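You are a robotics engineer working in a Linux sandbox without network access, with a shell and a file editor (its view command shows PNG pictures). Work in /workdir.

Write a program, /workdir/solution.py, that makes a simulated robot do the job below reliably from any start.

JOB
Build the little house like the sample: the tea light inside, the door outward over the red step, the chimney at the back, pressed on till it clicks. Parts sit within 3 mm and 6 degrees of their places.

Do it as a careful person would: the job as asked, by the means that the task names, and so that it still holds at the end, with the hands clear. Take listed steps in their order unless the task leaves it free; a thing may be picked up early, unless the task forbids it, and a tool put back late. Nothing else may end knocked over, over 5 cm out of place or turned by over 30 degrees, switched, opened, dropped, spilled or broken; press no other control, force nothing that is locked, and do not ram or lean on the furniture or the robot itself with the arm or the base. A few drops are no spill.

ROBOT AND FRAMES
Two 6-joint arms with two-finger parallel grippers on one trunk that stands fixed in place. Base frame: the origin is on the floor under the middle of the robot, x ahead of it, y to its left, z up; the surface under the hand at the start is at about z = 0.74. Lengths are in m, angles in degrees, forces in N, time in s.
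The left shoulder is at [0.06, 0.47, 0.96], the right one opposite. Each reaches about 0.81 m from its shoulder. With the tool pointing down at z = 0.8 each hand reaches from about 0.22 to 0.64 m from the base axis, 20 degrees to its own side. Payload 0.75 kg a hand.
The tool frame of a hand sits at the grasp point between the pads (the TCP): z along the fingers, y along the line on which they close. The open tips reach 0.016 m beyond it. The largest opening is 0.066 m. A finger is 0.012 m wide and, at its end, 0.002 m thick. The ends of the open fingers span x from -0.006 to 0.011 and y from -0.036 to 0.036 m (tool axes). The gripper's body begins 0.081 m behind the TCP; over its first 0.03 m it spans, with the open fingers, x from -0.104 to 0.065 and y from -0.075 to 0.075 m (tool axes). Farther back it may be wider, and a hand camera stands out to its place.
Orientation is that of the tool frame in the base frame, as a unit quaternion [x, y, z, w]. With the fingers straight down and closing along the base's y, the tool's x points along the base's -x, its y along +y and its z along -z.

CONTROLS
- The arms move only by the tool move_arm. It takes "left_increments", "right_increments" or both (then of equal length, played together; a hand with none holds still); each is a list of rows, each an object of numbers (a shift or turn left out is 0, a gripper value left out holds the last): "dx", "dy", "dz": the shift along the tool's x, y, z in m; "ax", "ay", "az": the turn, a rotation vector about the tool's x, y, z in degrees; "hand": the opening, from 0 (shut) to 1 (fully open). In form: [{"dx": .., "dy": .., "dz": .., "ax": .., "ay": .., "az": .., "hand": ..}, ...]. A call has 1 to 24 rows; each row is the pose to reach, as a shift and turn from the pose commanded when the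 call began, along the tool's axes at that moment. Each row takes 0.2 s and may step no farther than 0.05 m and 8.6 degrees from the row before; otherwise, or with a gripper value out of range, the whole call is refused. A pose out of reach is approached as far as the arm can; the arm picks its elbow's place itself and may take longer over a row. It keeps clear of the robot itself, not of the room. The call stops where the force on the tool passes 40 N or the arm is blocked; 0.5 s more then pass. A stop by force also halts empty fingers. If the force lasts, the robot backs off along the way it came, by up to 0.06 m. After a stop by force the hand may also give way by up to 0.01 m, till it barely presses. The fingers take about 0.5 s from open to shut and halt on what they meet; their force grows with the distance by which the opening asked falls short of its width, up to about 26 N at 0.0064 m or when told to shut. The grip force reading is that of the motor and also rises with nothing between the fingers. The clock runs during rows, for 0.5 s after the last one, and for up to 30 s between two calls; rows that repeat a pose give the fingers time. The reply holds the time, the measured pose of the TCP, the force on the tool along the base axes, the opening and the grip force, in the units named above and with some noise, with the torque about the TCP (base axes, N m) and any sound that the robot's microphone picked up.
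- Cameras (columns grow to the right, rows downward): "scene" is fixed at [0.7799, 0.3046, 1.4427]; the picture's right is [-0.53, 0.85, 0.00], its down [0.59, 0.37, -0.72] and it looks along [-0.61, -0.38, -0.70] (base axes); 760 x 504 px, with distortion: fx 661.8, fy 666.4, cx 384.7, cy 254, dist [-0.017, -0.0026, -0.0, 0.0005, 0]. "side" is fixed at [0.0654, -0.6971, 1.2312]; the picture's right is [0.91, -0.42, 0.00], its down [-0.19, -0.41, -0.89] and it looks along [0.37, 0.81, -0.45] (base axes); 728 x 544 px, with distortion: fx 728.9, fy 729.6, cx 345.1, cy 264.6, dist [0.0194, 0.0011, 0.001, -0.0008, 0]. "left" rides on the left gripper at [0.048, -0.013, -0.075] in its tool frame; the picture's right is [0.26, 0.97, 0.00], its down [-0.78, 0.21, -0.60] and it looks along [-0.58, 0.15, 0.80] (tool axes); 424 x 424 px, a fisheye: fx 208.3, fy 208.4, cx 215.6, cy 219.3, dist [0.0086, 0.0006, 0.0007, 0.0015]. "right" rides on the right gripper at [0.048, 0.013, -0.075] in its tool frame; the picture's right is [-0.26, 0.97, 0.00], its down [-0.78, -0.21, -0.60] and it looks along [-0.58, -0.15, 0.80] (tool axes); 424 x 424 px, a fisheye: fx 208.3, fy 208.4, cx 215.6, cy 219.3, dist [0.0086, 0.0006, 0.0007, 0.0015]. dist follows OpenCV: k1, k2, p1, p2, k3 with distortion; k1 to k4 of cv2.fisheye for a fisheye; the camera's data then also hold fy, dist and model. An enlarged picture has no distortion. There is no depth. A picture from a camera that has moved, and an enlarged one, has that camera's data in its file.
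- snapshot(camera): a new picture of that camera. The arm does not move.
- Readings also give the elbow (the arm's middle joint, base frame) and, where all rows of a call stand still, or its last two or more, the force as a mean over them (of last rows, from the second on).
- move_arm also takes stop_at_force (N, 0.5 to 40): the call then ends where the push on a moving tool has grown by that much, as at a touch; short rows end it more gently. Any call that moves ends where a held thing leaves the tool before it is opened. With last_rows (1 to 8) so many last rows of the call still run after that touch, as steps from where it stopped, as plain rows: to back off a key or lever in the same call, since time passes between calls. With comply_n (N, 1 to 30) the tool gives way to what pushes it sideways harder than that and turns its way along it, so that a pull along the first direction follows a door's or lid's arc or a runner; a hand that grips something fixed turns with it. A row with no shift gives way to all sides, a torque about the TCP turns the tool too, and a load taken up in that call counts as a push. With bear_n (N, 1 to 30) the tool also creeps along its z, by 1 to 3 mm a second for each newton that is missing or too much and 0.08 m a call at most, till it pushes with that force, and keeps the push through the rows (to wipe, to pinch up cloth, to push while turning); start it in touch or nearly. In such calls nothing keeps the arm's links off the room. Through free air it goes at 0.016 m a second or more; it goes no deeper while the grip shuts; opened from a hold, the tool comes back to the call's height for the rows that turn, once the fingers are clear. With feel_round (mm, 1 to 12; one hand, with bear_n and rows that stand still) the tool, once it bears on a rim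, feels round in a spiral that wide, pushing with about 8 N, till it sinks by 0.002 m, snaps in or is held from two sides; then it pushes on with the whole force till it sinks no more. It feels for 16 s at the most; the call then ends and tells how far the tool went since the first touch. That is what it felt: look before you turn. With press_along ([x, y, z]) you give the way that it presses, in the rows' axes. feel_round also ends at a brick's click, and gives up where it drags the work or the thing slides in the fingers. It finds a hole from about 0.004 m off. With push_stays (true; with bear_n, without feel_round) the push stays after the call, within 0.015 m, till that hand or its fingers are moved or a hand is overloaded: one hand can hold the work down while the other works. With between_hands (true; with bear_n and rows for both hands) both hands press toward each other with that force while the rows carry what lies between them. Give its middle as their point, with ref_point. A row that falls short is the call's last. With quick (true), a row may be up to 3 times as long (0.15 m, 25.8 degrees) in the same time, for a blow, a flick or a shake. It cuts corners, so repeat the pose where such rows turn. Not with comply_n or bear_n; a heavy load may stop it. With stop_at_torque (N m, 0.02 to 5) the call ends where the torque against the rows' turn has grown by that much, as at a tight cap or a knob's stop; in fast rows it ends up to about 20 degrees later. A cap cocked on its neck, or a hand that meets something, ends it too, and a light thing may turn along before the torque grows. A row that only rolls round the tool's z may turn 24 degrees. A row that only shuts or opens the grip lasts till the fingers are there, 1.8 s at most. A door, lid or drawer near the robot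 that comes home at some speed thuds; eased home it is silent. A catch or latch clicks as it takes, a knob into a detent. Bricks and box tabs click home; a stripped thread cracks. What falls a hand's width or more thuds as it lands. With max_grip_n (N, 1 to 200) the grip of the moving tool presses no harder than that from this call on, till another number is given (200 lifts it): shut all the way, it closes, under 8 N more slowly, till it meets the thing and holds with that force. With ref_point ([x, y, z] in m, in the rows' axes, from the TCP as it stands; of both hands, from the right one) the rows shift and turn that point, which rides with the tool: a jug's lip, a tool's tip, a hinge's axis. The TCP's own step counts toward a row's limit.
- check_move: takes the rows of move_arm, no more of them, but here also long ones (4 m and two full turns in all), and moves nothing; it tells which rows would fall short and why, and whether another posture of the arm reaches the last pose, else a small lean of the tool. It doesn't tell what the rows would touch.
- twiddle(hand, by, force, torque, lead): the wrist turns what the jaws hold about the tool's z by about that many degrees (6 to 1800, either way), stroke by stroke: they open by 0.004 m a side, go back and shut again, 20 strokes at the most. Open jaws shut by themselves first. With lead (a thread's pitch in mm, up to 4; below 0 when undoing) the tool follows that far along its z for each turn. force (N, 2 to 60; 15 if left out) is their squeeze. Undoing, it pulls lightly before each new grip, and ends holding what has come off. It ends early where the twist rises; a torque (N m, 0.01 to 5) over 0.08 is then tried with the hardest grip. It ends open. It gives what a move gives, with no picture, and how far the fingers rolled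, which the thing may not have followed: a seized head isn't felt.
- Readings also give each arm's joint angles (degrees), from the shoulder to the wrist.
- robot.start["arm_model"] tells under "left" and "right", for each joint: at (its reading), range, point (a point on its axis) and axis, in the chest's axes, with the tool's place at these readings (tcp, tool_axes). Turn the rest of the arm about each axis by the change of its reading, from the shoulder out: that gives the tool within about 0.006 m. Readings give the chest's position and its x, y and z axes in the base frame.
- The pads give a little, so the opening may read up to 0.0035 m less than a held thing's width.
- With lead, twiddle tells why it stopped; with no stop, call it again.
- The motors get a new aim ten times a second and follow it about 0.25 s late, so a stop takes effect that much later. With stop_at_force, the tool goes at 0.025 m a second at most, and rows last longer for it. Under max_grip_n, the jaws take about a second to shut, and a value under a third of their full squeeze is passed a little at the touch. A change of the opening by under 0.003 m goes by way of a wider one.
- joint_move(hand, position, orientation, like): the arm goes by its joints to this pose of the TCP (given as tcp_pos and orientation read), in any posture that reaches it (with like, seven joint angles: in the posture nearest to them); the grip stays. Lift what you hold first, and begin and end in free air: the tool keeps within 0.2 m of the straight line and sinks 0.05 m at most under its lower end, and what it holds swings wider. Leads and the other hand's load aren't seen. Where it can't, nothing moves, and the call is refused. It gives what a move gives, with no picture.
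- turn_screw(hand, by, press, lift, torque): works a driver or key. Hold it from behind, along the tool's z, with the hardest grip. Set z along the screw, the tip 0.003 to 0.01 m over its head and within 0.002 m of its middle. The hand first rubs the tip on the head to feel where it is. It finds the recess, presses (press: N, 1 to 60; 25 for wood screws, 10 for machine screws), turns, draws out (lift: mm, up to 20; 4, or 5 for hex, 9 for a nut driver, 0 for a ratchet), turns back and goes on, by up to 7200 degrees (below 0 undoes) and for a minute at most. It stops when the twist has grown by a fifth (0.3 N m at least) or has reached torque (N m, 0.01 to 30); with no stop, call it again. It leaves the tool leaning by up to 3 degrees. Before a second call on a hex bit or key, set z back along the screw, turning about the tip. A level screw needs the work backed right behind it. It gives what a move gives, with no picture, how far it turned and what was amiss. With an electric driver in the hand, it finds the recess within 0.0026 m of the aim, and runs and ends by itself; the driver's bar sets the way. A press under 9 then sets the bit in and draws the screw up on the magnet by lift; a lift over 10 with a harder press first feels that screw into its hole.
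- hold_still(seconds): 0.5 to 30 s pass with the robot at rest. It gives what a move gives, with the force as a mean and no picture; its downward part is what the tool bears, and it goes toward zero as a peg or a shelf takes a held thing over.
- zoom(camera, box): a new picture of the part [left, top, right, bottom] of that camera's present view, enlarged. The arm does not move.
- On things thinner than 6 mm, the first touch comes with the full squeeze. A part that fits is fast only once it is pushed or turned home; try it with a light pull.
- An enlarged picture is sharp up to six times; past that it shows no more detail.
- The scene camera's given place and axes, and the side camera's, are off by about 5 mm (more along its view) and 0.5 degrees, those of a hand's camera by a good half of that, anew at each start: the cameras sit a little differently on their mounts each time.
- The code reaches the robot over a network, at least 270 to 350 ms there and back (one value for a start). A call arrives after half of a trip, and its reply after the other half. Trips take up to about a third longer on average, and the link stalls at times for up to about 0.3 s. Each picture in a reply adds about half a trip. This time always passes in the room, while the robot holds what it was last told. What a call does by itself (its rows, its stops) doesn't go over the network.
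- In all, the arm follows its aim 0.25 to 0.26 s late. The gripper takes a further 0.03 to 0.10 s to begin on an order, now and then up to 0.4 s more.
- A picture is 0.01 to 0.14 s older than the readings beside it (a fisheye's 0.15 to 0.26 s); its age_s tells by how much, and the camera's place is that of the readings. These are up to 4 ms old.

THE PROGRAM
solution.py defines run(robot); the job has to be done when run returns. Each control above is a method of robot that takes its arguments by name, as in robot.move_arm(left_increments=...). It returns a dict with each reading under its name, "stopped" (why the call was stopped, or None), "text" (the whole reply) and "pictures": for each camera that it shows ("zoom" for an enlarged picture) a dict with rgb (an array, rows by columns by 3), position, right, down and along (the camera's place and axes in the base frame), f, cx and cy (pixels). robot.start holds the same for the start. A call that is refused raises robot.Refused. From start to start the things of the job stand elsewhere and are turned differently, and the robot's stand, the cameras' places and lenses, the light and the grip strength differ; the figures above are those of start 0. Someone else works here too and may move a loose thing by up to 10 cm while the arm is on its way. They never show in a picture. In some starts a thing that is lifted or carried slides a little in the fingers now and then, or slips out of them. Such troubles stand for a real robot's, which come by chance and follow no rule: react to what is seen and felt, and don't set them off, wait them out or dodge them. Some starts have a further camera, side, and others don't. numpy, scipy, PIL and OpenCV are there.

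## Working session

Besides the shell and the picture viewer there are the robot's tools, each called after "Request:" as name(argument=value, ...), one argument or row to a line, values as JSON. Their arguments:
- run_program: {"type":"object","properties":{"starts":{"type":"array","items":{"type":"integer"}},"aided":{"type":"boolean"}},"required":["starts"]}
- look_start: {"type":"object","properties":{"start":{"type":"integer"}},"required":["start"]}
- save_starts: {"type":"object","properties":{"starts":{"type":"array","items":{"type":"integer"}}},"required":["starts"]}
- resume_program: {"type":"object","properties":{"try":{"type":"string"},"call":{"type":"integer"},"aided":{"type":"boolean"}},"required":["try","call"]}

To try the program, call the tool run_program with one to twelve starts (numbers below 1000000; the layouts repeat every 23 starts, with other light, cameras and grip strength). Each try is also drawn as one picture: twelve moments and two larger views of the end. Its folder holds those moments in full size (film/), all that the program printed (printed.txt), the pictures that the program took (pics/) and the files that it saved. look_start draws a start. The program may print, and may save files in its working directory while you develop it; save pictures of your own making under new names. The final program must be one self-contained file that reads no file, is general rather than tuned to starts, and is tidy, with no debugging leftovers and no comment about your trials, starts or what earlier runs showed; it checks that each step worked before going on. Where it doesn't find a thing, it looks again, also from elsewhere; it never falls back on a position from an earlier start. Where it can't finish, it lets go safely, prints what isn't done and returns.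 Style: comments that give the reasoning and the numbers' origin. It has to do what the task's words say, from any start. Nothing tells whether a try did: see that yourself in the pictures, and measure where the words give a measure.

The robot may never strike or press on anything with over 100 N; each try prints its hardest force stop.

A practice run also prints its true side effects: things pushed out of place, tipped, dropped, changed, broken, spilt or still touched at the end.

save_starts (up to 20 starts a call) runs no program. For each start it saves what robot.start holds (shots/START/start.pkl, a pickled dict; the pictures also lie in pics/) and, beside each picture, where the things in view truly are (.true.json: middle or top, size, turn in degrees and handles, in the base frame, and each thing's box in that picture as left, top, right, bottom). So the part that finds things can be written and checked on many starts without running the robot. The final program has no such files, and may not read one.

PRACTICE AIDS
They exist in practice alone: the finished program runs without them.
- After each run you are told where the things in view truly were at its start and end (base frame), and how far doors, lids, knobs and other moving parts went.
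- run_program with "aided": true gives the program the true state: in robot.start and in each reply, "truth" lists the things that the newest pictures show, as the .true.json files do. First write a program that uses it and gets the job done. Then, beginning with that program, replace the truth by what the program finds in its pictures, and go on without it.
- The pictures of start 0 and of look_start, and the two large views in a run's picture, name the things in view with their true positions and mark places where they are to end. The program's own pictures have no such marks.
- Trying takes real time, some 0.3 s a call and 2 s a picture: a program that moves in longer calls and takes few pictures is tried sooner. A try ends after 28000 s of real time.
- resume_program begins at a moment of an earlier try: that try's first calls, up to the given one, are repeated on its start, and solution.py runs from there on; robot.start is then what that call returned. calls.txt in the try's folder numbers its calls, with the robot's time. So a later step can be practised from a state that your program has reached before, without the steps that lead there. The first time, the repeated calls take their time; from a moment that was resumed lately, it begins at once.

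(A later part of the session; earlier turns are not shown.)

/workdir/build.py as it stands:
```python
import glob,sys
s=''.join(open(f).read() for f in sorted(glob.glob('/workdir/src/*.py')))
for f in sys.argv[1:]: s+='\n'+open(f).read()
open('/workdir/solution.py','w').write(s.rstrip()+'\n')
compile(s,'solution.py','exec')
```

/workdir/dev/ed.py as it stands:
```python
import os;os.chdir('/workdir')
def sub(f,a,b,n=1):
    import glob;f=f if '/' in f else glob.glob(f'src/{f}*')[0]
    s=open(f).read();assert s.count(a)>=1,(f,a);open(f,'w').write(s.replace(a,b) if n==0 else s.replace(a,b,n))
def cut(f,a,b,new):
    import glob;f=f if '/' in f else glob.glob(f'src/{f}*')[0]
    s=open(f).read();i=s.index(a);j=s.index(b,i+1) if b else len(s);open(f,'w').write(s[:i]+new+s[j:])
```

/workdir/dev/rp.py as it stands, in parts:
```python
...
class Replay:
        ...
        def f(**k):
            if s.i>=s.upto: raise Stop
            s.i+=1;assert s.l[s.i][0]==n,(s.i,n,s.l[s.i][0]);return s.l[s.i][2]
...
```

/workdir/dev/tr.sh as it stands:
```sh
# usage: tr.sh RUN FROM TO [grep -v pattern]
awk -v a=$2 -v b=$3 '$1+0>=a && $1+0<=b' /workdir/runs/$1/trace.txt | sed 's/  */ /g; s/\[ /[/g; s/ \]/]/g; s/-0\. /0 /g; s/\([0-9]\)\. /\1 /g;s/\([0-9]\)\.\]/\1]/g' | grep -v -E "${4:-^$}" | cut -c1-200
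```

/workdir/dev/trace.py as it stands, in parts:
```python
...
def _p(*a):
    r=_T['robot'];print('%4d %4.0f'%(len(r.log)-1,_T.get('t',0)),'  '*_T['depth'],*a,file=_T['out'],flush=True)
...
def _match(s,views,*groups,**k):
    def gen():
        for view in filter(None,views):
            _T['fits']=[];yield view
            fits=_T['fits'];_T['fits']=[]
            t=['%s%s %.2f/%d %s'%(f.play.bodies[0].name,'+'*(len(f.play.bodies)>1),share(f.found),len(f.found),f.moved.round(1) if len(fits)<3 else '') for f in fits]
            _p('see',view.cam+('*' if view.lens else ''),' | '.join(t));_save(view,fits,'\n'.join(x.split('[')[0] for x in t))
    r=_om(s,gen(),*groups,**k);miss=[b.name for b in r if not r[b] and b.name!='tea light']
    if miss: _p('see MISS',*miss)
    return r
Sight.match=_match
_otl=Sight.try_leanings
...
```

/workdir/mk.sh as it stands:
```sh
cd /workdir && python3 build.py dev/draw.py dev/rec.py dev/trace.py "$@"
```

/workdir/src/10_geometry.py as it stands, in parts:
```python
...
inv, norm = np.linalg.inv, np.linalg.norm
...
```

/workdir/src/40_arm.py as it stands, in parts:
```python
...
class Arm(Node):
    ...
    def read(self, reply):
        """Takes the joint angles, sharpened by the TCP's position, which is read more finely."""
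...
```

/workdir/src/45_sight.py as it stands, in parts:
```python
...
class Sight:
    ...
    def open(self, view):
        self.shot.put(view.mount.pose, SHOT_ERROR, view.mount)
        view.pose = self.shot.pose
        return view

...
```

Request:
run_program(
  starts=[200,201,202,203,204,205,206,207,208,209,210,211],
)

```text
start 200: the program ran to its end; ended at 812 s after 374 calls; force stops 0; side effects: none; picture: runs/035_start200/film.png
truly, at the start (base frame, m): house base middle [0.431, -0.015, 0.754], turned -89.0 degrees; battery tea light middle [0.285, 0.006, 0.758], turned 157.0 degrees; door gable middle [0.291, 0.138, 0.801], turned 4.0 degrees; window gable middle [0.285, 0.214, 0.801], turned 4.0 degrees; side wall middle [0.288, 0.176, 0.782], turned 4.0 degrees; side wall middle [0.293, 0.1, 0.782], turned 4.0 degrees; house roof middle [0.397, -0.171, 0.777], turned -176.0 degrees; chimney middle [0.338, -0.03, 0.752], turned -110.0 degrees; parts holder middle [0.289, 0.157, 0.748], turned -86.0 degrees; sample card middle [0.299, -0.315, 0.752], turned -90.0 degrees; finished house middle [0.474, -0.339, 0.823], turned -83.0 degrees
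truly, at the end (base frame, m): house base middle [0.431, -0.016, 0.754], turned -89.0 degrees; battery tea light middle [0.43, -0.016, 0.776], turned 68.0 degrees; door gable middle [0.398, -0.017, 0.811], turned -89.0 degrees; window gable middle [0.463, -0.015, 0.811], turned -88.0 degrees; side wall middle [0.429, 0.019, 0.792], turned 1.0 degrees; side wall middle [0.431, -0.051, 0.792], turned 1.0 degrees; house roof middle [0.43, -0.016, 0.856], turned -88.0 degrees; chimney middle [0.458, -0.015, 0.894], turned -139.0 degrees; staff middle [0.425, -0.537, 0.817], turned -90.0 degrees; sample card middle [0.299, -0.315, 0.752], turned -90.0 degrees; hat bobble middle [0.28, -0.55, 0.749], turned -90.0 degrees; toy drum middle [0.34, -0.55, 0.752], turned -90.0 degrees; finished house middle [0.474, -0.339, 0.823], turned -83.0 degrees; nutcracker arm middle [0.425, -0.585, 0.78], turned -90.0 degrees; nutcracker body middle [0.315, -0.65, 0.778], turned -100.0 degrees; parts holder middle [0.288, 0.159, 0.748], turned -86.0 degrees
The house is built.

start 201: the program ran to its end; ended at 912 s after 419 calls; force stops 0; side effects: none; picture: runs/035_start201/film.png
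truly, at the start (base frame, m): house base middle [0.572, -0.137, 0.754], turned 38.0 degrees; battery tea light middle [0.41, -0.052, 0.758], turned 66.0 degrees; door gable middle [0.471, 0.088, 0.801], turned 8.0 degrees; window gable middle [0.461, 0.164, 0.801], turned 8.0 degrees; side wall middle [0.466, 0.126, 0.782], turned 8.0 degrees; side wall middle [0.476, 0.051, 0.782], turned 8.0 degrees; house roof middle [0.421, -0.227, 0.777], turned -85.0 degrees; chimney middle [0.434, -0.124, 0.752], turned -57.0 degrees; sample card middle [0.399, -0.365, 0.752], turned -90.0 degrees; finished house middle [0.559, -0.333, 0.823], turned -107.0 degrees; parts holder middle [0.469, 0.107, 0.748], turned -82.0 degrees
truly, at the end (base frame, m): house base middle [0.42, -0.043, 0.754], turned -33.0 degrees; battery tea light middle [0.42, -0.043, 0.776], turned -29.0 degrees; door gable middle [0.402, -0.07, 0.811], turned -34.0 degrees; window gable middle [0.438, -0.016, 0.811], turned -34.0 degrees; side wall middle [0.391, -0.024, 0.792], turned -123.0 degrees; side wall middle [0.449, -0.062, 0.792], turned 56.0 degrees; house roof middle [0.419, -0.044, 0.856], turned -34.0 degrees; chimney middle [0.435, -0.02, 0.894], turned 30.0 degrees; sample card middle [0.399, -0.365, 0.752], turned -90.0 degrees; staff middle [0.525, -0.587, 0.817], turned -90.0 degrees; hat bobble middle [0.38, -0.6, 0.749], turned -90.0 degrees; toy drum middle [0.44, -0.6, 0.752], turned -90.0 degrees; finished house middle [0.559, -0.333, 0.823], turned -107.0 degrees; nutcracker body middle [0.415, -0.7, 0.778], turned -100.0 degrees; nutcracker arm middle [0.525, -0.635, 0.78], turned -90.0 degrees; parts holder middle [0.525, -0.635, 0.754], turned -90.0 degrees
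The house is built.

start 202: the program ran to its end; ended at 790 s after 373 calls; force stops 0; side effects: none; picture: runs/035_start202/film.png
truly, at the start (base frame, m): house base middle [0.446, -0.163, 0.754], turned -63.0 degrees; battery tea light middle [0.284, -0.217, 0.758], turned -35.0 degrees; door gable middle [0.382, -0.008, 0.801], turned -3.0 degrees; window gable middle [0.386, 0.068, 0.801], turned -3.0 degrees; side wall middle [0.384, 0.03, 0.782], turned -3.0 degrees; side wall middle [0.38, -0.045, 0.782], turned -3.0 degrees; house roof middle [0.313, -0.32, 0.777], turned -81.0 degrees; chimney middle [0.417, -0.275, 0.752], turned -89.0 degrees; parts holder middle [0.383, 0.011, 0.748], turned -93.0 degrees; finished house middle [0.463, -0.439, 0.823], turned -115.0 degrees; sample card middle [0.299, -0.465, 0.752], turned -90.0 degrees; blue rag middle [0.589, 0.066, 0.743], its own corners [[0.507, 0.136, 0.743], [0.519, -0.011, 0.743], [0.665, -0.003, 0.746], [0.654, 0.144, 0.743]], 100% lying open; staff middle [0.425, -0.687, 0.817], turned -90.0 degrees; toy drum middle [0.34, -0.7, 0.752], turned -90.0 degrees; decoupage glue lid middle [0.583, -0.702, 0.832], turned -110.0 degrees; hat bobble middle [0.28, -0.7, 0.749], turned -90.0 degrees
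truly, at the end (base frame, m): house base middle [0.445, -0.163, 0.754], turned -63.0 degrees; battery tea light middle [0.446, -0.163, 0.776], turned 172.0 degrees; door gable middle [0.417, -0.177, 0.811], turned -64.0 degrees; window gable middle [0.474, -0.148, 0.811], turned 117.0 degrees; side wall middle [0.429, -0.132, 0.792], turned 27.0 degrees; side wall middle [0.461, -0.194, 0.792], turned 27.0 degrees; house roof middle [0.445, -0.163, 0.855], turned -64.0 degrees; chimney middle [0.47, -0.151, 0.894], turned -93.0 degrees; sample card middle [0.299, -0.465, 0.752], turned -90.0 degrees; finished house middle [0.463, -0.439, 0.823], turned -115.0 degrees; toy drum middle [0.34, -0.7, 0.752], turned -90.0 degrees; hat bobble middle [0.28, -0.7, 0.749], turned -90.0 degrees; nutcracker arm middle [0.425, -0.735, 0.78], turned -90.0 degrees
The house is built.

start 203: the program ran to its end; ended at 1367 s after 604 calls; force stops 0; side effects: none; picture: runs/035_start203/film.png
truly, at the start (base frame, m): house base middle [0.475, -0.066, 0.754], turned -74.0 degrees; battery tea light middle [0.304, 0.021, 0.758], turned -55.0 degrees; door gable middle [0.345, 0.147, 0.801], turned 4.0 degrees; window gable middle [0.339, 0.223, 0.801], turned 4.0 degrees; side wall middle [0.342, 0.185, 0.782], turned 4.0 degrees; side wall middle [0.347, 0.11, 0.782], turned 4.0 degrees; house roof middle [0.293, -0.142, 0.777], turned -27.0 degrees; chimney middle [0.304, -0.039, 0.752], turned 87.0 degrees; parts holder middle [0.343, 0.166, 0.748], turned -86.0 degrees; blue rag middle [0.589, 0.216, 0.743], its own corners [[0.507, 0.286, 0.743], [0.519, 0.139, 0.743], [0.665, 0.147, 0.746], [0.654, 0.294, 0.743]], 100% lying open;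 sample card middle [0.299, -0.315, 0.752], turned -90.0 degrees; finished house middle [0.421, -0.333, 0.823], turned -89.0 degrees
truly, at the end (base frame, m): house base middle [0.409, 0.001, 0.754], turned -86.0 degrees; battery tea light middle [0.409, 0.001, 0.776], turned -52.0 degrees; door gable middle [0.377, -0.002, 0.811], turned -86.0 degrees; window gable middle [0.44, 0.003, 0.811], turned -86.0 degrees; side wall middle [0.406, 0.036, 0.792], turned 4.0 degrees; side wall middle [0.411, -0.034, 0.792], turned 4.0 degrees; house roof middle [0.409, 0.001, 0.856], turned -85.0 degrees; chimney middle [0.437, 0.003, 0.894], turned 65.0 degrees; finished house middle [0.421, -0.333, 0.823], turned -89.0 degrees; sample card middle [0.299, -0.315, 0.752], turned -90.0 degrees; staff middle [0.425, -0.537, 0.817], turned -90.0 degrees; hat bobble middle [0.28, -0.55, 0.749], turned -90.0 degrees; toy drum middle [0.34, -0.55, 0.752], turned -90.0 degrees; nutcracker arm middle [0.425, -0.585, 0.78], turned -90.0 degrees; parts holder middle [0.425, -0.585, 0.754], turned -90.0 degrees; parts holder middle [0.342, 0.166, 0.748], turned -85.0 degrees
Trouble: the side wall is not where it was.
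Trouble: the side wall is not where it was.
Trouble: the side wall is not to be found.
The house is built.

start 204: the program ran to its end; ended at 937 s after 434 calls; force stops 0; side effects: none; picture: runs/035_start204/film.png
truly, at the start (base frame, m): house base middle [0.591, -0.12, 0.754], turned -96.0 degrees; battery tea light middle [0.449, -0.065, 0.758], turned 6.0 degrees; door gable middle [0.474, 0.043, 0.801], turned -1.0 degrees; window gable middle [0.475, 0.119, 0.801], turned -1.0 degrees; side wall middle [0.474, 0.081, 0.782], turned -1.0 degrees; side wall middle [0.474, 0.005, 0.782], turned -1.0 degrees; house roof middle [0.555, -0.283, 0.777], turned -166.0 degrees; chimney middle [0.446, -0.206, 0.752], turned -20.0 degrees; sample card middle [0.449, -0.415, 0.752], turned -90.0 degrees; finished house middle [0.569, -0.44, 0.823], turned -92.0 degrees; parts holder middle [0.474, 0.062, 0.748], turned -91.0 degrees; staff middle [0.575, -0.637, 0.817], turned -90.0 degrees; hat bobble middle [0.43, -0.65, 0.749], turned -90.0 degrees; toy drum middle [0.49, -0.65, 0.752], turned -90.0 degrees
truly, at the end (base frame, m): house base middle [0.443, -0.116, 0.754], turned -16.0 degrees; battery tea light middle [0.443, -0.116, 0.776], turned 77.0 degrees; door gable middle [0.434, -0.147, 0.811], turned -17.0 degrees; window gable middle [0.452, -0.086, 0.811], turned -17.0 degrees; side wall middle [0.41, -0.106, 0.792], turned -107.0 degrees; side wall middle [0.477, -0.127, 0.792], turned 73.0 degrees; house roof middle [0.443, -0.116, 0.856], turned -17.0 degrees; chimney middle [0.451, -0.089, 0.894], turned -36.0 degrees; sample card middle [0.449, -0.415, 0.752], turned -90.0 degrees; finished house middle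 [0.569, -0.44, 0.823], turned -92.0 degrees
Trouble: the roof is not where it was.
The house is built.

start 205: the program ran to its end; ended at 842 s after 394 calls; force stops 0; side effects: none; picture: runs/035_start205/film.png
truly, at the start (base frame, m): house base middle [0.507, -0.23, 0.754], turned -88.0 degrees; battery tea light middle [0.376, -0.129, 0.758], turned -139.0 degrees; door gable middle [0.377, 0.04, 0.801], turned 25.0 degrees; window gable middle [0.345, 0.109, 0.801], turned 25.0 degrees; side wall middle [0.361, 0.074, 0.782], turned 25.0 degrees; side wall middle [0.393, 0.005, 0.782], turned 25.0 degrees; house roof middle [0.369, -0.288, 0.777], turned -84.0 degrees; chimney middle [0.388, -0.188, 0.752], turned 36.0 degrees; finished house middle [0.488, -0.431, 0.823], turned -83.0 degrees; sample card middle [0.349, -0.415, 0.752], turned -90.0 degrees; parts holder middle [0.369, 0.057, 0.748], turned -65.0 degrees; staff middle [0.475, -0.637, 0.817], turned -90.0 degrees; toy drum middle [0.39, -0.65, 0.752], turned -90.0 degrees; hat bobble middle [0.33, -0.65, 0.749], turned -90.0 degrees; nutcracker arm middle [0.475, -0.685, 0.78], turned -90.0 degrees; decoupage glue lid middle [0.633, -0.652, 0.832], turned -110.0 degrees
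truly, at the end (base frame, m): house base middle [0.507, -0.23, 0.754], turned -88.0 degrees; battery tea light middle [0.507, -0.23, 0.776], turned -167.0 degrees; door gable middle [0.475, -0.231, 0.811], turned -88.0 degrees; window gable middle [0.539, -0.229, 0.811], turned 92.0 degrees; side wall middle [0.506, -0.195, 0.792], turned 2.0 degrees; side wall middle [0.508, -0.265, 0.792], turned 2.0 degrees; house roof middle [0.507, -0.23, 0.856], turned -88.0 degrees; chimney middle [0.535, -0.229, 0.894], turned 37.0 degrees; sample card middle [0.349, -0.415, 0.752], turned -90.0 degrees; finished house middle [0.488, -0.431, 0.823], turned -83.0 degrees; staff middle [0.475, -0.637, 0.817], turned -90.0 degrees; hat bobble middle [0.33, -0.65, 0.749], turned -90.0 degrees; toy drum middle [0.39, -0.65, 0.752], turned -90.0 degrees; nutcracker arm middle [0.475, -0.685, 0.78], turned -90.0 degrees; nutcracker body middle [0.365, -0.75, 0.778], turned -100.0 degrees; parts holder middle [0.475, -0.685, 0.754], turned -90.0 degrees
Trouble: the roof slipped out of the fingers.
The house is built.

start 206: the program ran to its end; ended at 749 s after 355 calls; force stops 0; side effects: none; picture: runs/035_start206/film.png
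truly, at the start (base frame, m): house base middle [0.453, -0.096, 0.754], turned 4.0 degrees; battery tea light middle [0.312, -0.146, 0.758], turned -77.0 degrees; door gable middle [0.386, 0.04, 0.801], turned -11.0 degrees; window gable middle [0.4, 0.114, 0.801], turned -11.0 degrees; side wall middle [0.393, 0.077, 0.782], turned -11.0 degrees; side wall middle [0.378, 0.002, 0.782], turned -11.0 degrees; house roof middle [0.466, -0.25, 0.777], turned -37.0 degrees; chimney middle [0.371, -0.274, 0.752], turned 162.0 degrees; finished house middle [0.515, -0.416, 0.823], turned -123.0 degrees; parts holder middle [0.389, 0.058, 0.748], turned -101.0 degrees; sample card middle [0.349, -0.415, 0.752], turned -90.0 degrees; staff middle [0.475, -0.637, 0.817], turned -90.0 degrees; blue rag middle [0.639, 0.116, 0.743], its own corners [[0.557, 0.186, 0.743], [0.569, 0.039, 0.743], [0.715, 0.047, 0.746], [0.704, 0.194, 0.743]], 100% lying open; toy drum middle [0.39, -0.65, 0.752], turned -90.0 degrees; hat bobble middle [0.33, -0.65, 0.749], turned -90.0 degrees; decoupage glue lid middle [0.633, -0.652, 0.832], turned -110.0 degrees
truly, at the end (base frame, m): house base middle [0.43, -0.103, 0.754], turned -8.0 degrees; battery tea light middle [0.43, -0.104, 0.776], turned -117.0 degrees; door gable middle [0.426, -0.135, 0.811], turned -8.0 degrees; window gable middle [0.435, -0.072, 0.811], turned -8.0 degrees; side wall middle [0.396, -0.099, 0.792], turned -98.0 degrees; side wall middle [0.465, -0.108, 0.792], turned 82.0 degrees; house roof middle [0.43, -0.103, 0.855], turned -8.0 degrees; chimney middle [0.434, -0.076, 0.894], turned -179.0 degrees; sample card middle [0.349, -0.415, 0.752], turned -90.0 degrees; finished house middle [0.515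, -0.416, 0.823], turned -123.0 degrees; staff middle [0.475, -0.637, 0.817], turned -90.0 degrees; hat bobble middle [0.33, -0.65, 0.749], turned -90.0 degrees; toy drum middle [0.39, -0.65, 0.752], turned -90.0 degrees; nutcracker arm middle [0.475, -0.685, 0.78], turned -90.0 degrees; nutcracker body middle [0.365, -0.75, 0.778], turned -100.0 degrees; parts holder middle [0.475, -0.685, 0.754], turned -90.0 degrees
The house is built.

start 207: the program ran to its end; ended at 869 s after 412 calls; force stops 0; side effects: none; picture: runs/035_start207/film.png
truly, at the start (base frame, m): house base middle [0.469, -0.101, 0.754], turned 99.0 degrees; battery tea light middle [0.388, 0.056, 0.758], turned -8.0 degrees; door gable middle [0.429, 0.167, 0.801], turned 29.0 degrees; window gable middle [0.391, 0.233, 0.801], turned 29.0 degrees; side wall middle [0.41, 0.2, 0.782], turned 29.0 degrees; side wall middle [0.447, 0.134, 0.782], turned 29.0 degrees; house roof middle [0.323, -0.121, 0.777], turned -86.0 degrees; chimney middle [0.363, -0.01, 0.752], turned -73.0 degrees; parts holder middle [0.419, 0.183, 0.748], turned -61.0 degrees; blue rag middle [0.589, 0.266, 0.743], its own corners [[0.507, 0.336, 0.743], [0.519, 0.189, 0.743], [0.665, 0.197, 0.746], [0.654, 0.344, 0.743]], 100% lying open; finished house middle [0.425, -0.259, 0.823], turned -92.0 degrees; sample card middle [0.299, -0.265, 0.752], turned -90.0 degrees; pine shelf block middle [0.762, 0.275, 0.749], turned -94.0 degrees; staff middle [0.425, -0.487, 0.817], turned -90.0 degrees
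truly, at the end (base frame, m): house base middle [0.452, -0.002, 0.754], turned 97.0 degrees; battery tea light middle [0.452, -0.002, 0.776], turned -27.0 degrees; door gable middle [0.484, 0.002, 0.811], turned 98.0 degrees; window gable middle [0.42, -0.007, 0.811], turned -83.0 degrees; side wall middle [0.456, -0.037, 0.792], turned 8.0 degrees; side wall middle [0.447, 0.032, 0.792], turned 8.0 degrees; house roof middle [0.451, -0.002, 0.856], turned 98.0 degrees; chimney middle [0.423, -0.006, 0.894], turned -65.0 degrees; staff middle [0.425, -0.487, 0.817], turned -90.0 degrees; hat bobble middle [0.28, -0.5, 0.749], turned -90.0 degrees; toy drum middle [0.34, -0.5, 0.752], turned -90.0 degrees; nutcracker arm middle [0.425, -0.535, 0.78], turned -90.0 degrees; nutcracker body middle [0.315, -0.6, 0.778], turned -100.0 degrees; parts holder middle [0.425, -0.535, 0.754], turned -90.0 degrees; finished house middle [0.425, -0.259, 0.823], turned -92.0 degrees; sample card middle [0.299, -0.265, 0.752], turned -90.0 degrees
Trouble: the roof is not where it was.
The house is built.

start 208: the program ran to its end; ended at 854 s after 404 calls; force stops 0; side effects: none; picture: runs/035_start208/film.png
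truly, at the start (base frame, m): house base middle [0.433, -0.13, 0.754], turned -144.0 degrees; battery tea light middle [0.309, -0.027, 0.758], turned -67.0 degrees; door gable middle [0.414, 0.034, 0.801], turned -17.0 degrees; window gable middle [0.436, 0.107, 0.801], turned -17.0 degrees; side wall middle [0.425, 0.07, 0.782], turned -17.0 degrees; side wall middle [0.403, -0.003, 0.782], turned -17.0 degrees; house roof middle [0.372, -0.276, 0.777], turned -91.0 degrees; chimney middle [0.252, -0.127, 0.752], turned 35.0 degrees; parts holder middle [0.419, 0.052, 0.748], turned -107.0 degrees; finished house middle [0.447, -0.451, 0.823], turned -125.0 degrees; sample card middle [0.299, -0.415, 0.752], turned -90.0 degrees; blue rag middle [0.589, 0.116, 0.743], its own corners [[0.507, 0.186, 0.743], [0.519, 0.039, 0.743], [0.665, 0.047, 0.746], [0.654, 0.194, 0.743]], 100% lying open; staff middle [0.425, -0.637, 0.817], turned -90.0 degrees; decoupage glue lid middle [0.583, -0.652, 0.832], turned -110.0 degrees
truly, at the end (base frame, m): house base middle [0.377, -0.124, 0.754], turned -95.0 degrees; battery tea light middle [0.377, -0.123, 0.776], turned -43.0 degrees; door gable middle [0.345, -0.121, 0.811], turned -95.0 degrees; window gable middle [0.409, -0.127, 0.811], turned -95.0 degrees; side wall middle [0.38, -0.089, 0.792], turned -5.0 degrees; side wall middle [0.374, -0.159, 0.792], turned -5.0 degrees; house roof middle [0.377, -0.124, 0.856], turned -95.0 degrees; chimney middle [0.404, -0.127, 0.894], turned -89.0 degrees; sample card middle [0.299, -0.415, 0.752], turned -90.0 degrees; finished house middle [0.447, -0.451, 0.823], turned -125.0 degrees; staff middle [0.425, -0.637, 0.817], turned -90.0 degrees; toy drum middle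 [0.34, -0.65, 0.752], turned -90.0 degrees; hat bobble middle [0.28, -0.65, 0.749], turned -90.0 degrees
The house is built.

start 209: the program ran to its end; ended at 989 s after 460 calls; force stops 0; side effects: none; picture: runs/035_start209/film.png
truly, at the start (base frame, m): house base middle [0.573, -0.121, 0.754], turned 37.0 degrees; battery tea light middle [0.391, -0.101, 0.758], turned 87.0 degrees; door gable middle [0.493, 0.085, 0.801], turned -18.0 degrees; window gable middle [0.517, 0.158, 0.801], turned -18.0 degrees; side wall middle [0.505, 0.122, 0.782], turned -18.0 degrees; side wall middle [0.481, 0.049, 0.782], turned -18.0 degrees; house roof middle [0.423, -0.2, 0.777], turned -96.0 degrees; chimney middle [0.415, -0.051, 0.752], turned 65.0 degrees; parts holder middle [0.499, 0.103, 0.748], turned -108.0 degrees; sample card middle [0.399, -0.365, 0.752], turned -90.0 degrees; finished house middle [0.523, -0.408, 0.823], turned -74.0 degrees
truly, at the end (base frame, m): house base middle [0.428, -0.036, 0.754], turned -14.0 degrees; battery tea light middle [0.427, -0.035, 0.776], turned 43.0 degrees; door gable middle [0.42, -0.067, 0.811], turned -15.0 degrees; window gable middle [0.436, -0.004, 0.811], turned -15.0 degrees; side wall middle [0.394, -0.027, 0.792], turned -105.0 degrees; side wall middle [0.462, -0.045, 0.792], turned -105.0 degrees; house roof middle [0.428, -0.035, 0.856], turned -14.0 degrees; chimney middle [0.435, -0.008, 0.894], turned 53.0 degrees; sample card middle [0.399, -0.365, 0.752], turned -90.0 degrees; finished house middle [0.523, -0.408, 0.823], turned -74.0 degrees; staff middle [0.525, -0.587, 0.817], turned -90.0 degrees; hat bobble middle [0.38, -0.6, 0.749], turned -90.0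 degrees; toy drum middle [0.44, -0.6, 0.752], turned -90.0 degrees; nutcracker body middle [0.415, -0.7, 0.778], turned -100.0 degrees; nutcracker arm middle [0.525, -0.635, 0.78], turned -90.0 degrees; parts holder middle [0.525, -0.635, 0.754], turned -90.0 degrees
Trouble: the chimney is not where it was.
The house is built.

start 210: the program ran to its end; ended at 805 s after 381 calls; force stops 0; side effects: none; picture: runs/035_start210/film.png
truly, at the start (base frame, m): house base middle [0.471, -0.022, 0.754], turned 30.0 degrees; battery tea light middle [0.297, 0.159, 0.758], turned -121.0 degrees; door gable middle [0.416, 0.165, 0.801], turned 10.0 degrees; window gable middle [0.403, 0.24, 0.801], turned 10.0 degrees; side wall middle [0.41, 0.202, 0.782], turned 10.0 degrees; side wall middle [0.423, 0.127, 0.782], turned 10.0 degrees; house roof middle [0.308, -0.085, 0.777], turned -86.0 degrees; chimney middle [0.329, 0.09, 0.752], turned -14.0 degrees; parts holder middle [0.413, 0.184, 0.748], turned -80.0 degrees; finished house middle [0.429, -0.276, 0.823], turned -99.0 degrees; sample card middle [0.299, -0.265, 0.752], turned -90.0 degrees; blue rag middle [0.589, 0.266, 0.743], its own corners [[0.507, 0.336, 0.743], [0.519, 0.189, 0.743], [0.665, 0.197, 0.746], [0.654, 0.344, 0.743]], 100% lying open; staff middle [0.425, -0.487, 0.817], turned -90.0 degrees
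truly, at the end (base frame, m): house base middle [0.437, 0.005, 0.754], turned 9.0 degrees; door gable middle [0.442, -0.026, 0.811], turned 9.0 degrees; window gable middle [0.432, 0.037, 0.811], turned 9.0 degrees; side wall middle [0.402, 0.0, 0.792], turned -81.0 degrees; side wall middle [0.472, 0.01, 0.792], turned -82.0 degrees; house roof middle [0.437, 0.005, 0.856], turned 9.0 degrees; chimney middle [0.433, 0.032, 0.894], turned -4.0 degrees; staff middle [0.425, -0.487, 0.817], turned -90.0 degrees; hat bobble middle [0.28, -0.5, 0.749], turned -90.0 degrees; toy drum middle [0.34, -0.5, 0.752], turned -90.0 degrees; nutcracker arm middle [0.425, -0.535, 0.78], turned -90.0 degrees; nutcracker body middle [0.315, -0.6, 0.778], turned -100.0 degrees; finished house middle [0.429, -0.276, 0.823], turned -99.0 degrees; nutcracker arm middle [0.425, -0.583, 0.78], turned -90.0 degrees; sample card middle [0.299, -0.265, 0.752], turned -90.0 degrees; parts holder middle [0.425, -0.535, 0.754], turned -90.0 degrees
Trouble: the tea light is not where it was.
The house is built.

start 211: the program ran to its end; ended at 1002 s after 500 calls; force stops 0; side effects: none; picture: runs/035_start211/film.png
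truly, at the start (base frame, m): house base middle [0.47, -0.212, 0.754], turned -5.0 degrees; battery tea light middle [0.362, -0.12, 0.758], turned -97.0 degrees; door gable middle [0.301, 0.03, 0.801], turned -4.0 degrees; window gable middle [0.307, 0.106, 0.801], turned -4.0 degrees; side wall middle [0.304, 0.068, 0.782], turned -4.0 degrees; side wall middle [0.298, -0.008, 0.782], turned -4.0 degrees; house roof middle [0.323, -0.252, 0.777], turned -89.0 degrees; chimney middle [0.243, -0.204, 0.752], turned 133.0 degrees; finished house middle [0.43, -0.435, 0.823], turned -121.0 degrees; parts holder middle [0.303, 0.049, 0.748], turned -94.0 degrees; sample card middle [0.299, -0.415, 0.752], turned -90.0 degrees; staff middle [0.425, -0.637, 0.817], turned -90.0 degrees; decoupage glue lid middle [0.583, -0.652, 0.832], turned -110.0 degrees
truly, at the end (base frame, m): house base middle [0.436, -0.09, 0.754], turned -16.0 degrees; battery tea light middle [0.437, -0.091, 0.776], turned -141.0 degrees; door gable middle [0.427, -0.121, 0.811], turned -16.0 degrees; window gable middle [0.445, -0.059, 0.811], turned -16.0 degrees; side wall middle [0.403, -0.081, 0.792], turned 74.0 degrees; side wall middle [0.47, -0.1, 0.792], turned 74.0 degrees; house roof middle [0.436, -0.091, 0.856], turned -16.0 degrees; chimney middle [0.444, -0.064, 0.894], turned 11.0 degrees; finished house middle [0.43, -0.435, 0.823], turned -121.0 degrees; sample card middle [0.299, -0.415, 0.752], turned -90.0 degrees; staff middle [0.425, -0.637, 0.817], turned -90.0 degrees; hat bobble middle [0.28, -0.65, 0.749], turned -90.0 degrees; toy drum middle [0.34, -0.65, 0.752], turned -90.0 degrees; nutcracker arm middle [0.425, -0.685, 0.78], turned -90.0 degrees; parts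 holder middle [0.425, -0.685, 0.754], turned -90.0 degrees; nutcracker body middle [0.315, -0.75, 0.778], turned -100.0 degrees
Trouble: the roof slipped out of the fingers.
The house is built.
```

```bash
cd /workdir && ls runs/035_start203 runs/035_start203/film | head -30; ls runs/035_start203/pics | wc -l; head -5 runs/035_start203/calls.txt; grep -c -i snap runs/035_*/calls.txt | tr '\n' ' '
cat > dev/fin.py <<'EOF'
import numpy as np,sys
# start | base x y yaw | light x y | door x y yaw | window x y yaw | side x y yaw | side x y yaw | roof x y yaw | chimney x y
for l in sys.stdin:
    if not l.strip(): continue
    n,*p=l.split('|');p=[np.array(x.split(),float) for x in p];b=p[0];a=np.radians(b[2]);R=np.array([[np.cos(a),np.sin(a)],[-np.sin(a),np.cos(a)]])
    out=[]
    for q,seats,m in zip(p[1:],([(0,0)],[(0,-32)],[(0,32)],[(35,0),(-35,0)],[(35,0),(-35,0)],[(0,0)],[(0,28)]),(0,(0,360),(0,180),(90,180),(90,180),(0,360),0)):
        if not len(q): out.append((np.nan,0));continue
        d=min(np.linalg.norm(R@(q[:2]-b[:2])-s) for s in seats);out.append((d,abs((q[2]-b[2]-m[0]+m[1]/2)%m[1]-m[1]/2) if m else 0))
    print(n,' '.join('%.1f/%d'%o for o in out),' worst %.1f mm %d deg'%tuple(np.nanmax(out,0)))
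EOF
python3 dev/fin.py <<'EOF'
200|431 -16 -89|430 -16|398 -17 -89|463 -15 -88|429 19 1|431 -51 1|430 -16 -88|458 -15
201|420 -43 -33|420 -43|402 -70 -34|438 -16 -34|391 -24 -123|449 -62 56|419 -44 -34|435 -20
202|445 -163 -63|446 -163|417 -177 -64|474 -148 117|429 -132 27|461 -194 27|445 -163 -64|470 -151
203|409 1 -86|409 1|377 -2 -86|440 3 -86|406 36 4|411 -34 4|409 1 -85|437 3
204|443 -116 -16|443 -116|434 -147 -17|452 -86 -17|410 -106 -107|477 -127 73|443 -116 -17|451 -89
205|507 -230 -88|507 -230|475 -231 -88|539 -229 92|506 -195 2|508 -265 2|507 -230 -88|535 -229
206|430 -103 -8|430 -104|426 -135 -8|435 -72 -8|396 -99 -98|465 -108 82|430 -103 -8|434 -76
207|452 -2 97|452 -2|484 2 98|420 -7 -83|456 -37 8|447 32 8|451 -2 98|423 -6
208|377 -124 -95|377 -123|345 -121 -95|409 -127 -95|380 -89 -5|374 -159 -5|377 -124 -95|404 -127
209|428 -36 -14|427 -35|420 -67 -15|436 -4 -15|394 -27 -105|462 -45 -105|428 -35 -14|435 -8
210|437 5 9||442 -26 9|432 37 9|402 0 -81|472 10 -82|437 5 9|433 32
211|436 -90 -16|437 -91|427 -121 -16|445 -59 -16|403 -81 74|470 -100 74|436 -91 -16|444 -64
EOF
```

```text
runs/035_start203:
calls.txt
film
film.png
pics
printed.txt
solution.py

runs/035_start203/film:
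00_0s.png
01_45s.png
02_89s.png
03_189s.png
04_284s.png
05_423s.png
06_561s.png
07_679s.png
08_818s.png
09_989s.png
10_1222s.png
11_1367s.png
674
1 3.4 s move_arm
2 6.9 s move_arm
3 10.3 s move_arm
4 13.8 s move_arm
5 17.2 s move_arm
runs/035_start200/calls.txt:34 runs/035_start201/calls.txt:39 runs/035_start202/calls.txt:33 runs/035_start203/calls.txt:91 runs/035_start204/calls.txt:40 runs/035_start205/calls.txt:45 runs/035_start206/calls.txt:35 runs/035_start207/calls.txt:39 runs/035_start208/calls.txt:37 runs/035_start209/calls.txt:43 runs/035_start210/calls.txt:38 runs/035_start211/calls.txt:51 200 1.0/0 1.1/0 0.4/1 1.4/0 0.6/0 1.0/1 1.1/0  worst 1.4 mm 1 deg
201 0.0/0 0.6/1 0.6/1 0.4/0 0.4/1 1.4/1 0.5/0  worst 1.4 mm 1 deg
202 1.0/0 0.7/1 0.7/0 0.2/0 0.2/0 0.0/1 0.7/0  worst 1.0 mm 1 deg
203 0.0/0 0.8/0 1.0/0 0.6/0 0.4/0 0.0/1 0.1/0  worst 1.0 mm 1 deg
204 0.0/0 0.3/1 0.8/1 0.7/1 1.4/1 0.0/1 0.3/0  worst 1.4 mm 1 deg
205 0.0/0 0.1/0 0.1/0 0.2/0 0.2/0 0.0/0 0.0/0  worst 0.2 mm 0 deg
206 1.0/0 0.6/0 0.9/0 1.1/0 0.4/0 0.0/0 0.7/0  worst 1.1 mm 0 deg
207 0.0/0 0.3/1 1.1/0 0.4/1 1.0/1 1.0/1 1.3/0  worst 1.3 mm 1 deg
208 1.0/0 0.2/0 0.2/0 0.1/0 0.1/0 0.0/0 1.1/0  worst 1.1 mm 0 deg
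209 1.4/0 0.3/1 1.0/1 0.5/1 0.5/1 1.0/0 0.9/0  worst 1.4 mm 1 deg
210 nan/0 0.6/0 0.4/0 0.6/0 0.6/1 0.0/0 0.8/0  worst 0.8 mm 1 deg
211 1.4/0 0.3/0 0.3/0 0.9/0 0.5/0 1.0/0 1.0/0  worst 1.4 mm 0 deg
```

View /workdir/runs/035_start203/film.png

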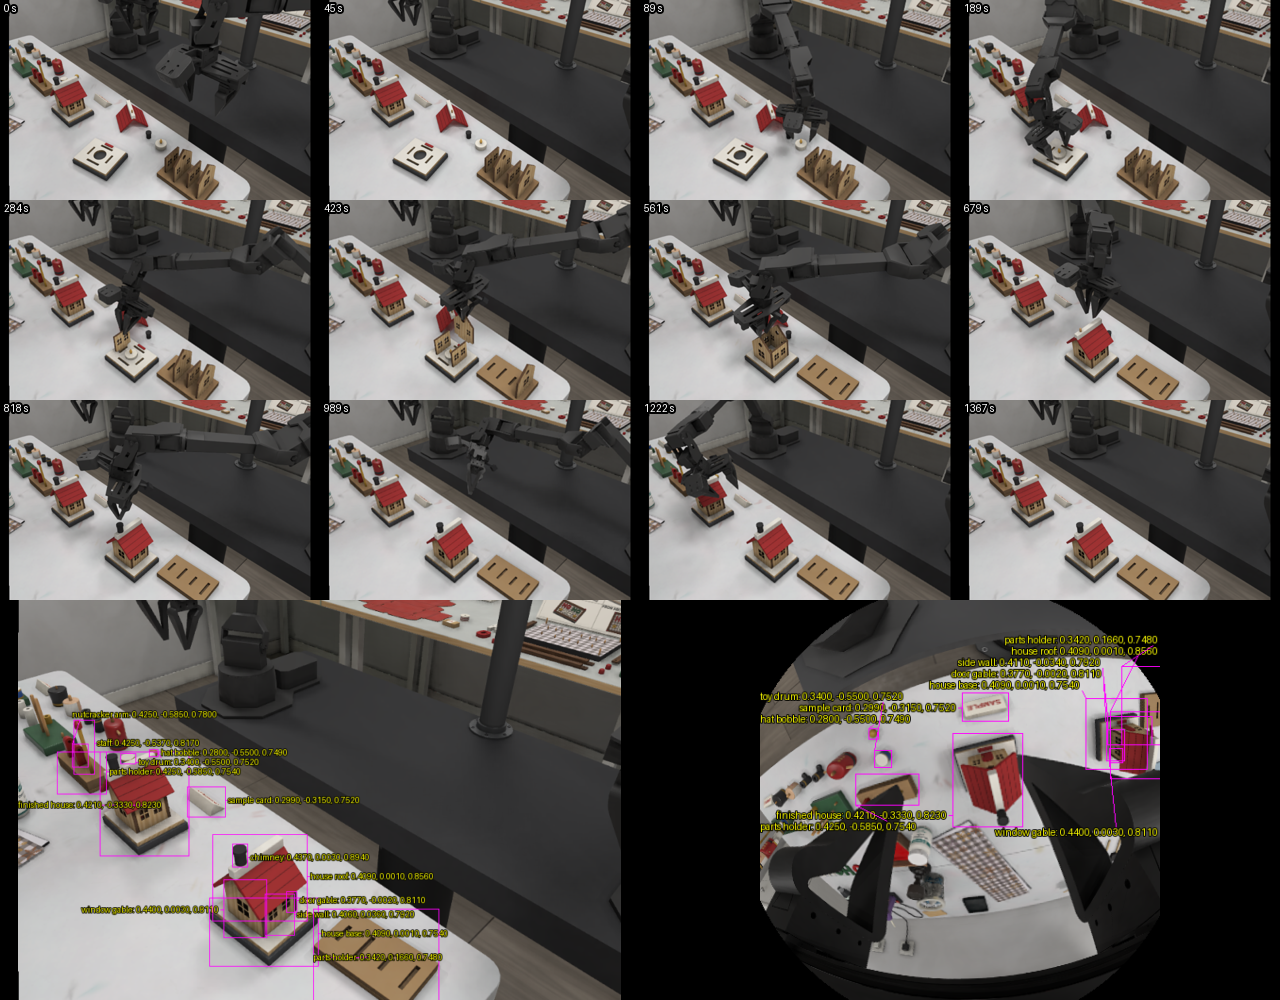

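View /workdir/runs/035_start210/film.png

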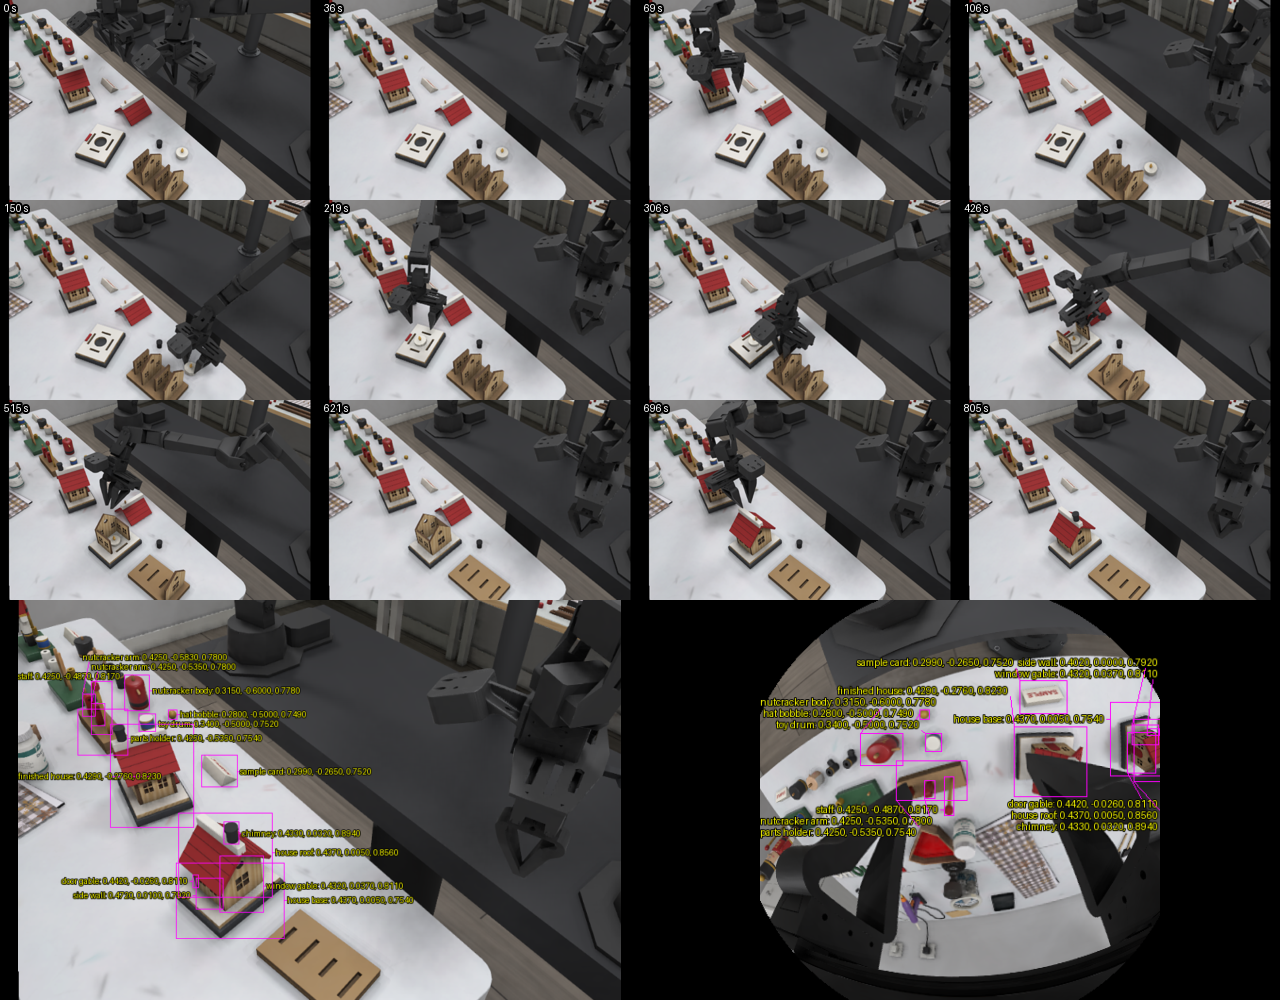

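```bash
cd /workdir && cat > /tmp/e.py <<'EOF'
exec(open('/workdir/dev/ed.py').read())
sub('dev/trace.py','''    if miss: _p('see MISS',*miss)
''','''    if miss: _p('see MISS',*miss)
    if any(f.name=='measure_house' for f in _tb.extract_stack()[-4:-1]): _p('POOL',*['%s %.2f/%d'%(b.name.split()[0],np.mean(f or [0]),len(f)) for b,f in r.found.items()])
''')
EOF
python3 /tmp/e.py; cat dev/rp.py; sh mk.sh
```

```text
# replays a run's log through its own solution.py up to a call; gives the builder as `b`
import pickle,os,sys,numpy as np,cv2
class Stop(BaseException): pass
class Replay:
    Refused=ZeroDivisionError
    def __init__(s,log,upto): s.l=log;s.i=0;s.upto=upto;s.start=log[0][2]
    def __getattr__(s,n):
        def f(**k):
            if s.i>=s.upto: raise Stop
            s.i+=1;assert s.l[s.i][0]==n,(s.i,n,s.l[s.i][0]);return s.l[s.i][2]
        return f
def replay(run,upto,cur=False):
    import glob
    src=''.join(open(f).read() for f in sorted(glob.glob('/workdir/src/*.py'))) if cur else open(f'/workdir/runs/{run}/solution.py').read()
    g={};exec(compile(src[:src.index('\ndef run(robot)')],run,'exec'),g)
    log=pickle.load(open(f'/workdir/runs/{run}/log.pkl','rb'));b=g['Builder'](Replay(log,upto))
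    try: b.build()
    except Stop: pass
    return b,g,log
```

Request:
run_program(
  starts=[203],
  aided=true,
)

```text
start 203: the program ran to its end; ended at 1482 s after 659 calls; force stops 0; side effects: none; picture: runs/036_start203/film.png
truly, at the start (base frame, m): house base middle [0.475, -0.066, 0.754], turned -74.0 degrees; battery tea light middle [0.304, 0.021, 0.758], turned -55.0 degrees; door gable middle [0.345, 0.147, 0.801], turned 4.0 degrees; window gable middle [0.339, 0.223, 0.801], turned 4.0 degrees; side wall middle [0.342, 0.185, 0.782], turned 4.0 degrees; side wall middle [0.347, 0.11, 0.782], turned 4.0 degrees; house roof middle [0.293, -0.142, 0.777], turned -27.0 degrees; chimney middle [0.304, -0.039, 0.752], turned 87.0 degrees; parts holder middle [0.343, 0.166, 0.748], turned -86.0 degrees; blue rag middle [0.589, 0.216, 0.743], its own corners [[0.507, 0.286, 0.743], [0.519, 0.139, 0.743], [0.665, 0.147, 0.746], [0.654, 0.294, 0.743]], 100% lying open; sample card middle [0.299, -0.315, 0.752], turned -90.0 degrees; finished house middle [0.421, -0.333, 0.823], turned -89.0 degrees
truly, at the end (base frame, m): house base middle [0.406, 0.001, 0.754], turned -86.0 degrees; battery tea light middle [0.406, 0.001, 0.776], turned -52.0 degrees; door gable middle [0.374, -0.002, 0.811], turned -86.0 degrees; window gable middle [0.438, 0.003, 0.811], turned -86.0 degrees; side wall middle [0.403, 0.036, 0.792], turned 4.0 degrees; side wall middle [0.408, -0.034, 0.792], turned 4.0 degrees; house roof middle [0.407, 0.001, 0.856], turned -85.0 degrees; chimney middle [0.435, 0.003, 0.894], turned 62.0 degrees; finished house middle [0.421, -0.333, 0.823], turned -89.0 degrees; sample card middle [0.299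, -0.315, 0.752], turned -90.0 degrees; staff middle [0.425, -0.537, 0.817], turned -90.0 degrees; hat bobble middle [0.28, -0.55, 0.749], turned -90.0 degrees; toy drum middle [0.34, -0.55, 0.752], turned -90.0 degrees; nutcracker arm middle [0.425, -0.585, 0.78], turned -90.0 degrees; parts holder middle [0.425, -0.585, 0.754], turned -90.0 degrees; parts holder middle [0.342, 0.168, 0.748], turned -86.0 degrees
@93 Trouble: the fingers missed the base.
@495 Trouble: the side wall is not where it was.
@621 Trouble: the side wall is not to be found.
The house is built.
```

```bash
cd /workdir; sh dev/tr.sh 036_start203 82 96 | cut -c1-150; grep -E "POOL|DISAG|LEAN|TROUBLE|MEASURE|PICK|HUNT |INSPECT" runs/036_start203/trace.txt | sed 's/  */ /g' | cut -c1-170 | tail -32; sh dev/tr.sh 036_start203 484 530 'glide|sample' | cut -c1-170
```

```text
 83 160 see right* sample+ 0.94/692 [0.3 -0.6 0.8 -0.3 -0.2 -0.1]
 84 160 see right base+ 0.99/606 [-0.3 -0.4 0 -0.1 0 0]
 86 167 glide [-0.9 1.1 2] push 0 w 61.4 z 41.2
 87 171 glide [-0.6 0.7 -1.1] push 0 w 61.4 z 41.2
 88 171 see right base+ 0.96/490 [0.2 -0.1 0.6 0.1 -0.2 0.1]
 89 175 glide [0.2 -0.3 0.7] push 0 w 61.4 z 33.3
 90 180 glide [2.8 0.6 6.4] push 0 w 61.5 z 21.5
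 91 183 glide [2.3 0.4 6.3] push 0 w 61.7 z 21.5
 92 187 glide [3.2 0.9 6.3] push 0 w 61.7 z 21.5
 93 188 TROUBLE the fingers missed the base
 93 188 RECOVER
 95 196 glide [-1 0 -4.5] push 0 w 43.3 z 41.2
 43 70 PICK right tea light G(lean 5 hd -150 tip [0. 0. 9.] w37)
 93 188 TROUBLE the fingers missed the base
 117 250 INSPECT roof roof
 119 250 PICK left side wall G(lean 25 hd 0 tip [-7. 0. 47.] w6)
 168 361 PICK left side wall G(lean 15 hd 0 tip [-7. 0. 47.] w6)
 195 418 DISAGREE side wall 0.64/354 t0.4 TRUE [403. 36. 807.] tilt 0 yaw 4.0
 208 442 PICK left door gable G(lean 10 hd 0 tip [ 0. 0. 74.] w6)
 239 513 DISAGREE door gable 0.49/432 t0.2 TRUE [374. -2. 825.] tilt 0 yaw -86.0
 252 537 PICK left window gable G(lean 15 hd 0 tip [ 0. 0. 74.] w6)
 295 635 INSPECT roof roof
 301 649 LEAN side wall 0.66/34 t0.1 -> 0.88/44 t6.2 TRUE [408. -33. 792.] tilt 0 yaw 4.0
 302 649 PICK right side wall G(lean 0 hd 0 tip [ 0. 0. 45.] w6)
 305 656 LEAN side wall 0.13/44 t6.0 -> 0.70/44 t0.1 TRUE [408. -33. 792.] tilt 0 yaw 4.0
 319 685 LEAN window gable 0.28/174 t1.4 -> 0.95/176 t6.8 TRUE [444. 4. 811.] tilt 7 yaw -86.0
 334 718 PICK left window gable G(lean 20 hd 0 tip [ 0. 0. 74.] w6)
 371 806 INSPECT roof roof
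 378 820 MEASURE_HOUSE
 388 839 POOL base 0.80/1306 tea 0.71/161 side 0.77/315 side 0.92/308 door 0.93/444 window 0.83/450
 388 839 PICK right roof G(lean 15 hd 90 tip [ 0. 0. 52.] w13)
 424 915 INSPECT chimney chimney
 425 915 PICK left chimney G(lean 15 hd -30 tip [ 0. 0. 11.] w17)
 483 1030 MEASURE_HOUSE
 495 1057 POOL base 0.75/1417 tea 0.00/0 side 0.34/56 side 0.98/63 door 0.71/259 window 0.77/131 roof 0.77/956 chimney 1.00/159
 495 1057 DISAGREE side wall 0.34/56 t0.4 TRUE [408. -34. 792.] tilt 0 yaw 4.0
 495 1057 TROUBLE the side wall is not where it was
 497 1064 HUNT side wall
 621 1377 TROUBLE the side wall is not to be found
 623 1394 HUNT side wall
 648 1445 MEASURE_HOUSE
 658 1476 POOL base 0.71/1365 tea 0.00/0 side 0.33/39 side 0.93/69 door 0.75/260 window 0.75/127 roof 0.74/767 chimney 0.86/87
 484 1030 see scene base+ 0.90/908 [0 -0.2 -0.3 0 0 0]
 485 1030 see side base+ 0.27/693 [-0.7 -0.1 0.2 0 0 0.1]
 490 1046 see right base+ 0.94/869 [-0.4 -0.3 0.2 0.1 0.2 -0]
 495 1057 see left base+ 0.87/571 [-0.4 0.5 0.1 0 0 0.2]
 495 1057 POOL base 0.75/1417 tea 0.00/0 side 0.34/56 side 0.98/63 door 0.71/259 window 0.77/131 roof 0.77/956 chimney 1.00/159
 495 1057 DISAGREE side wall 0.34/56 t0.4 TRUE [408 -34 792] tilt 0 yaw 4.0
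 495 1057 TROUBLE the side wall is not where it was
 495 1057 RECOVER
 496 1057 FIND side wall
 497 1064 HUNT side wall
 499 1064 HUNT_AT side wall [285 -250 750] 
 512 1089 likely [205 -221 762] tilt 92 8s [500, 501, 504, 507, 512]
 512 1089 try scene side wall 0.01 [211 -242 760 -68 61 61] [0.03 0.03 0.02 0.01 0 0.01 0.06 0.03] [500, 501, 504, 507, 512]
 512 1089 HUNT_AT side wall [412.8 -33.4 791.8] 
 526 1129 likely [371 15 910] tilt 59 9s [513, 514, 519, 522, 526]
 526 1129 try scene side wall 0.12 [432 -47 790 4 -88 11] [0.02 0.1 0.01 0.06 0.1 0.06 0.15 0.2 0] [513, 514, 519, 522, 526]
 526 1129 HUNT_AT side wall [470 185 750] 
```

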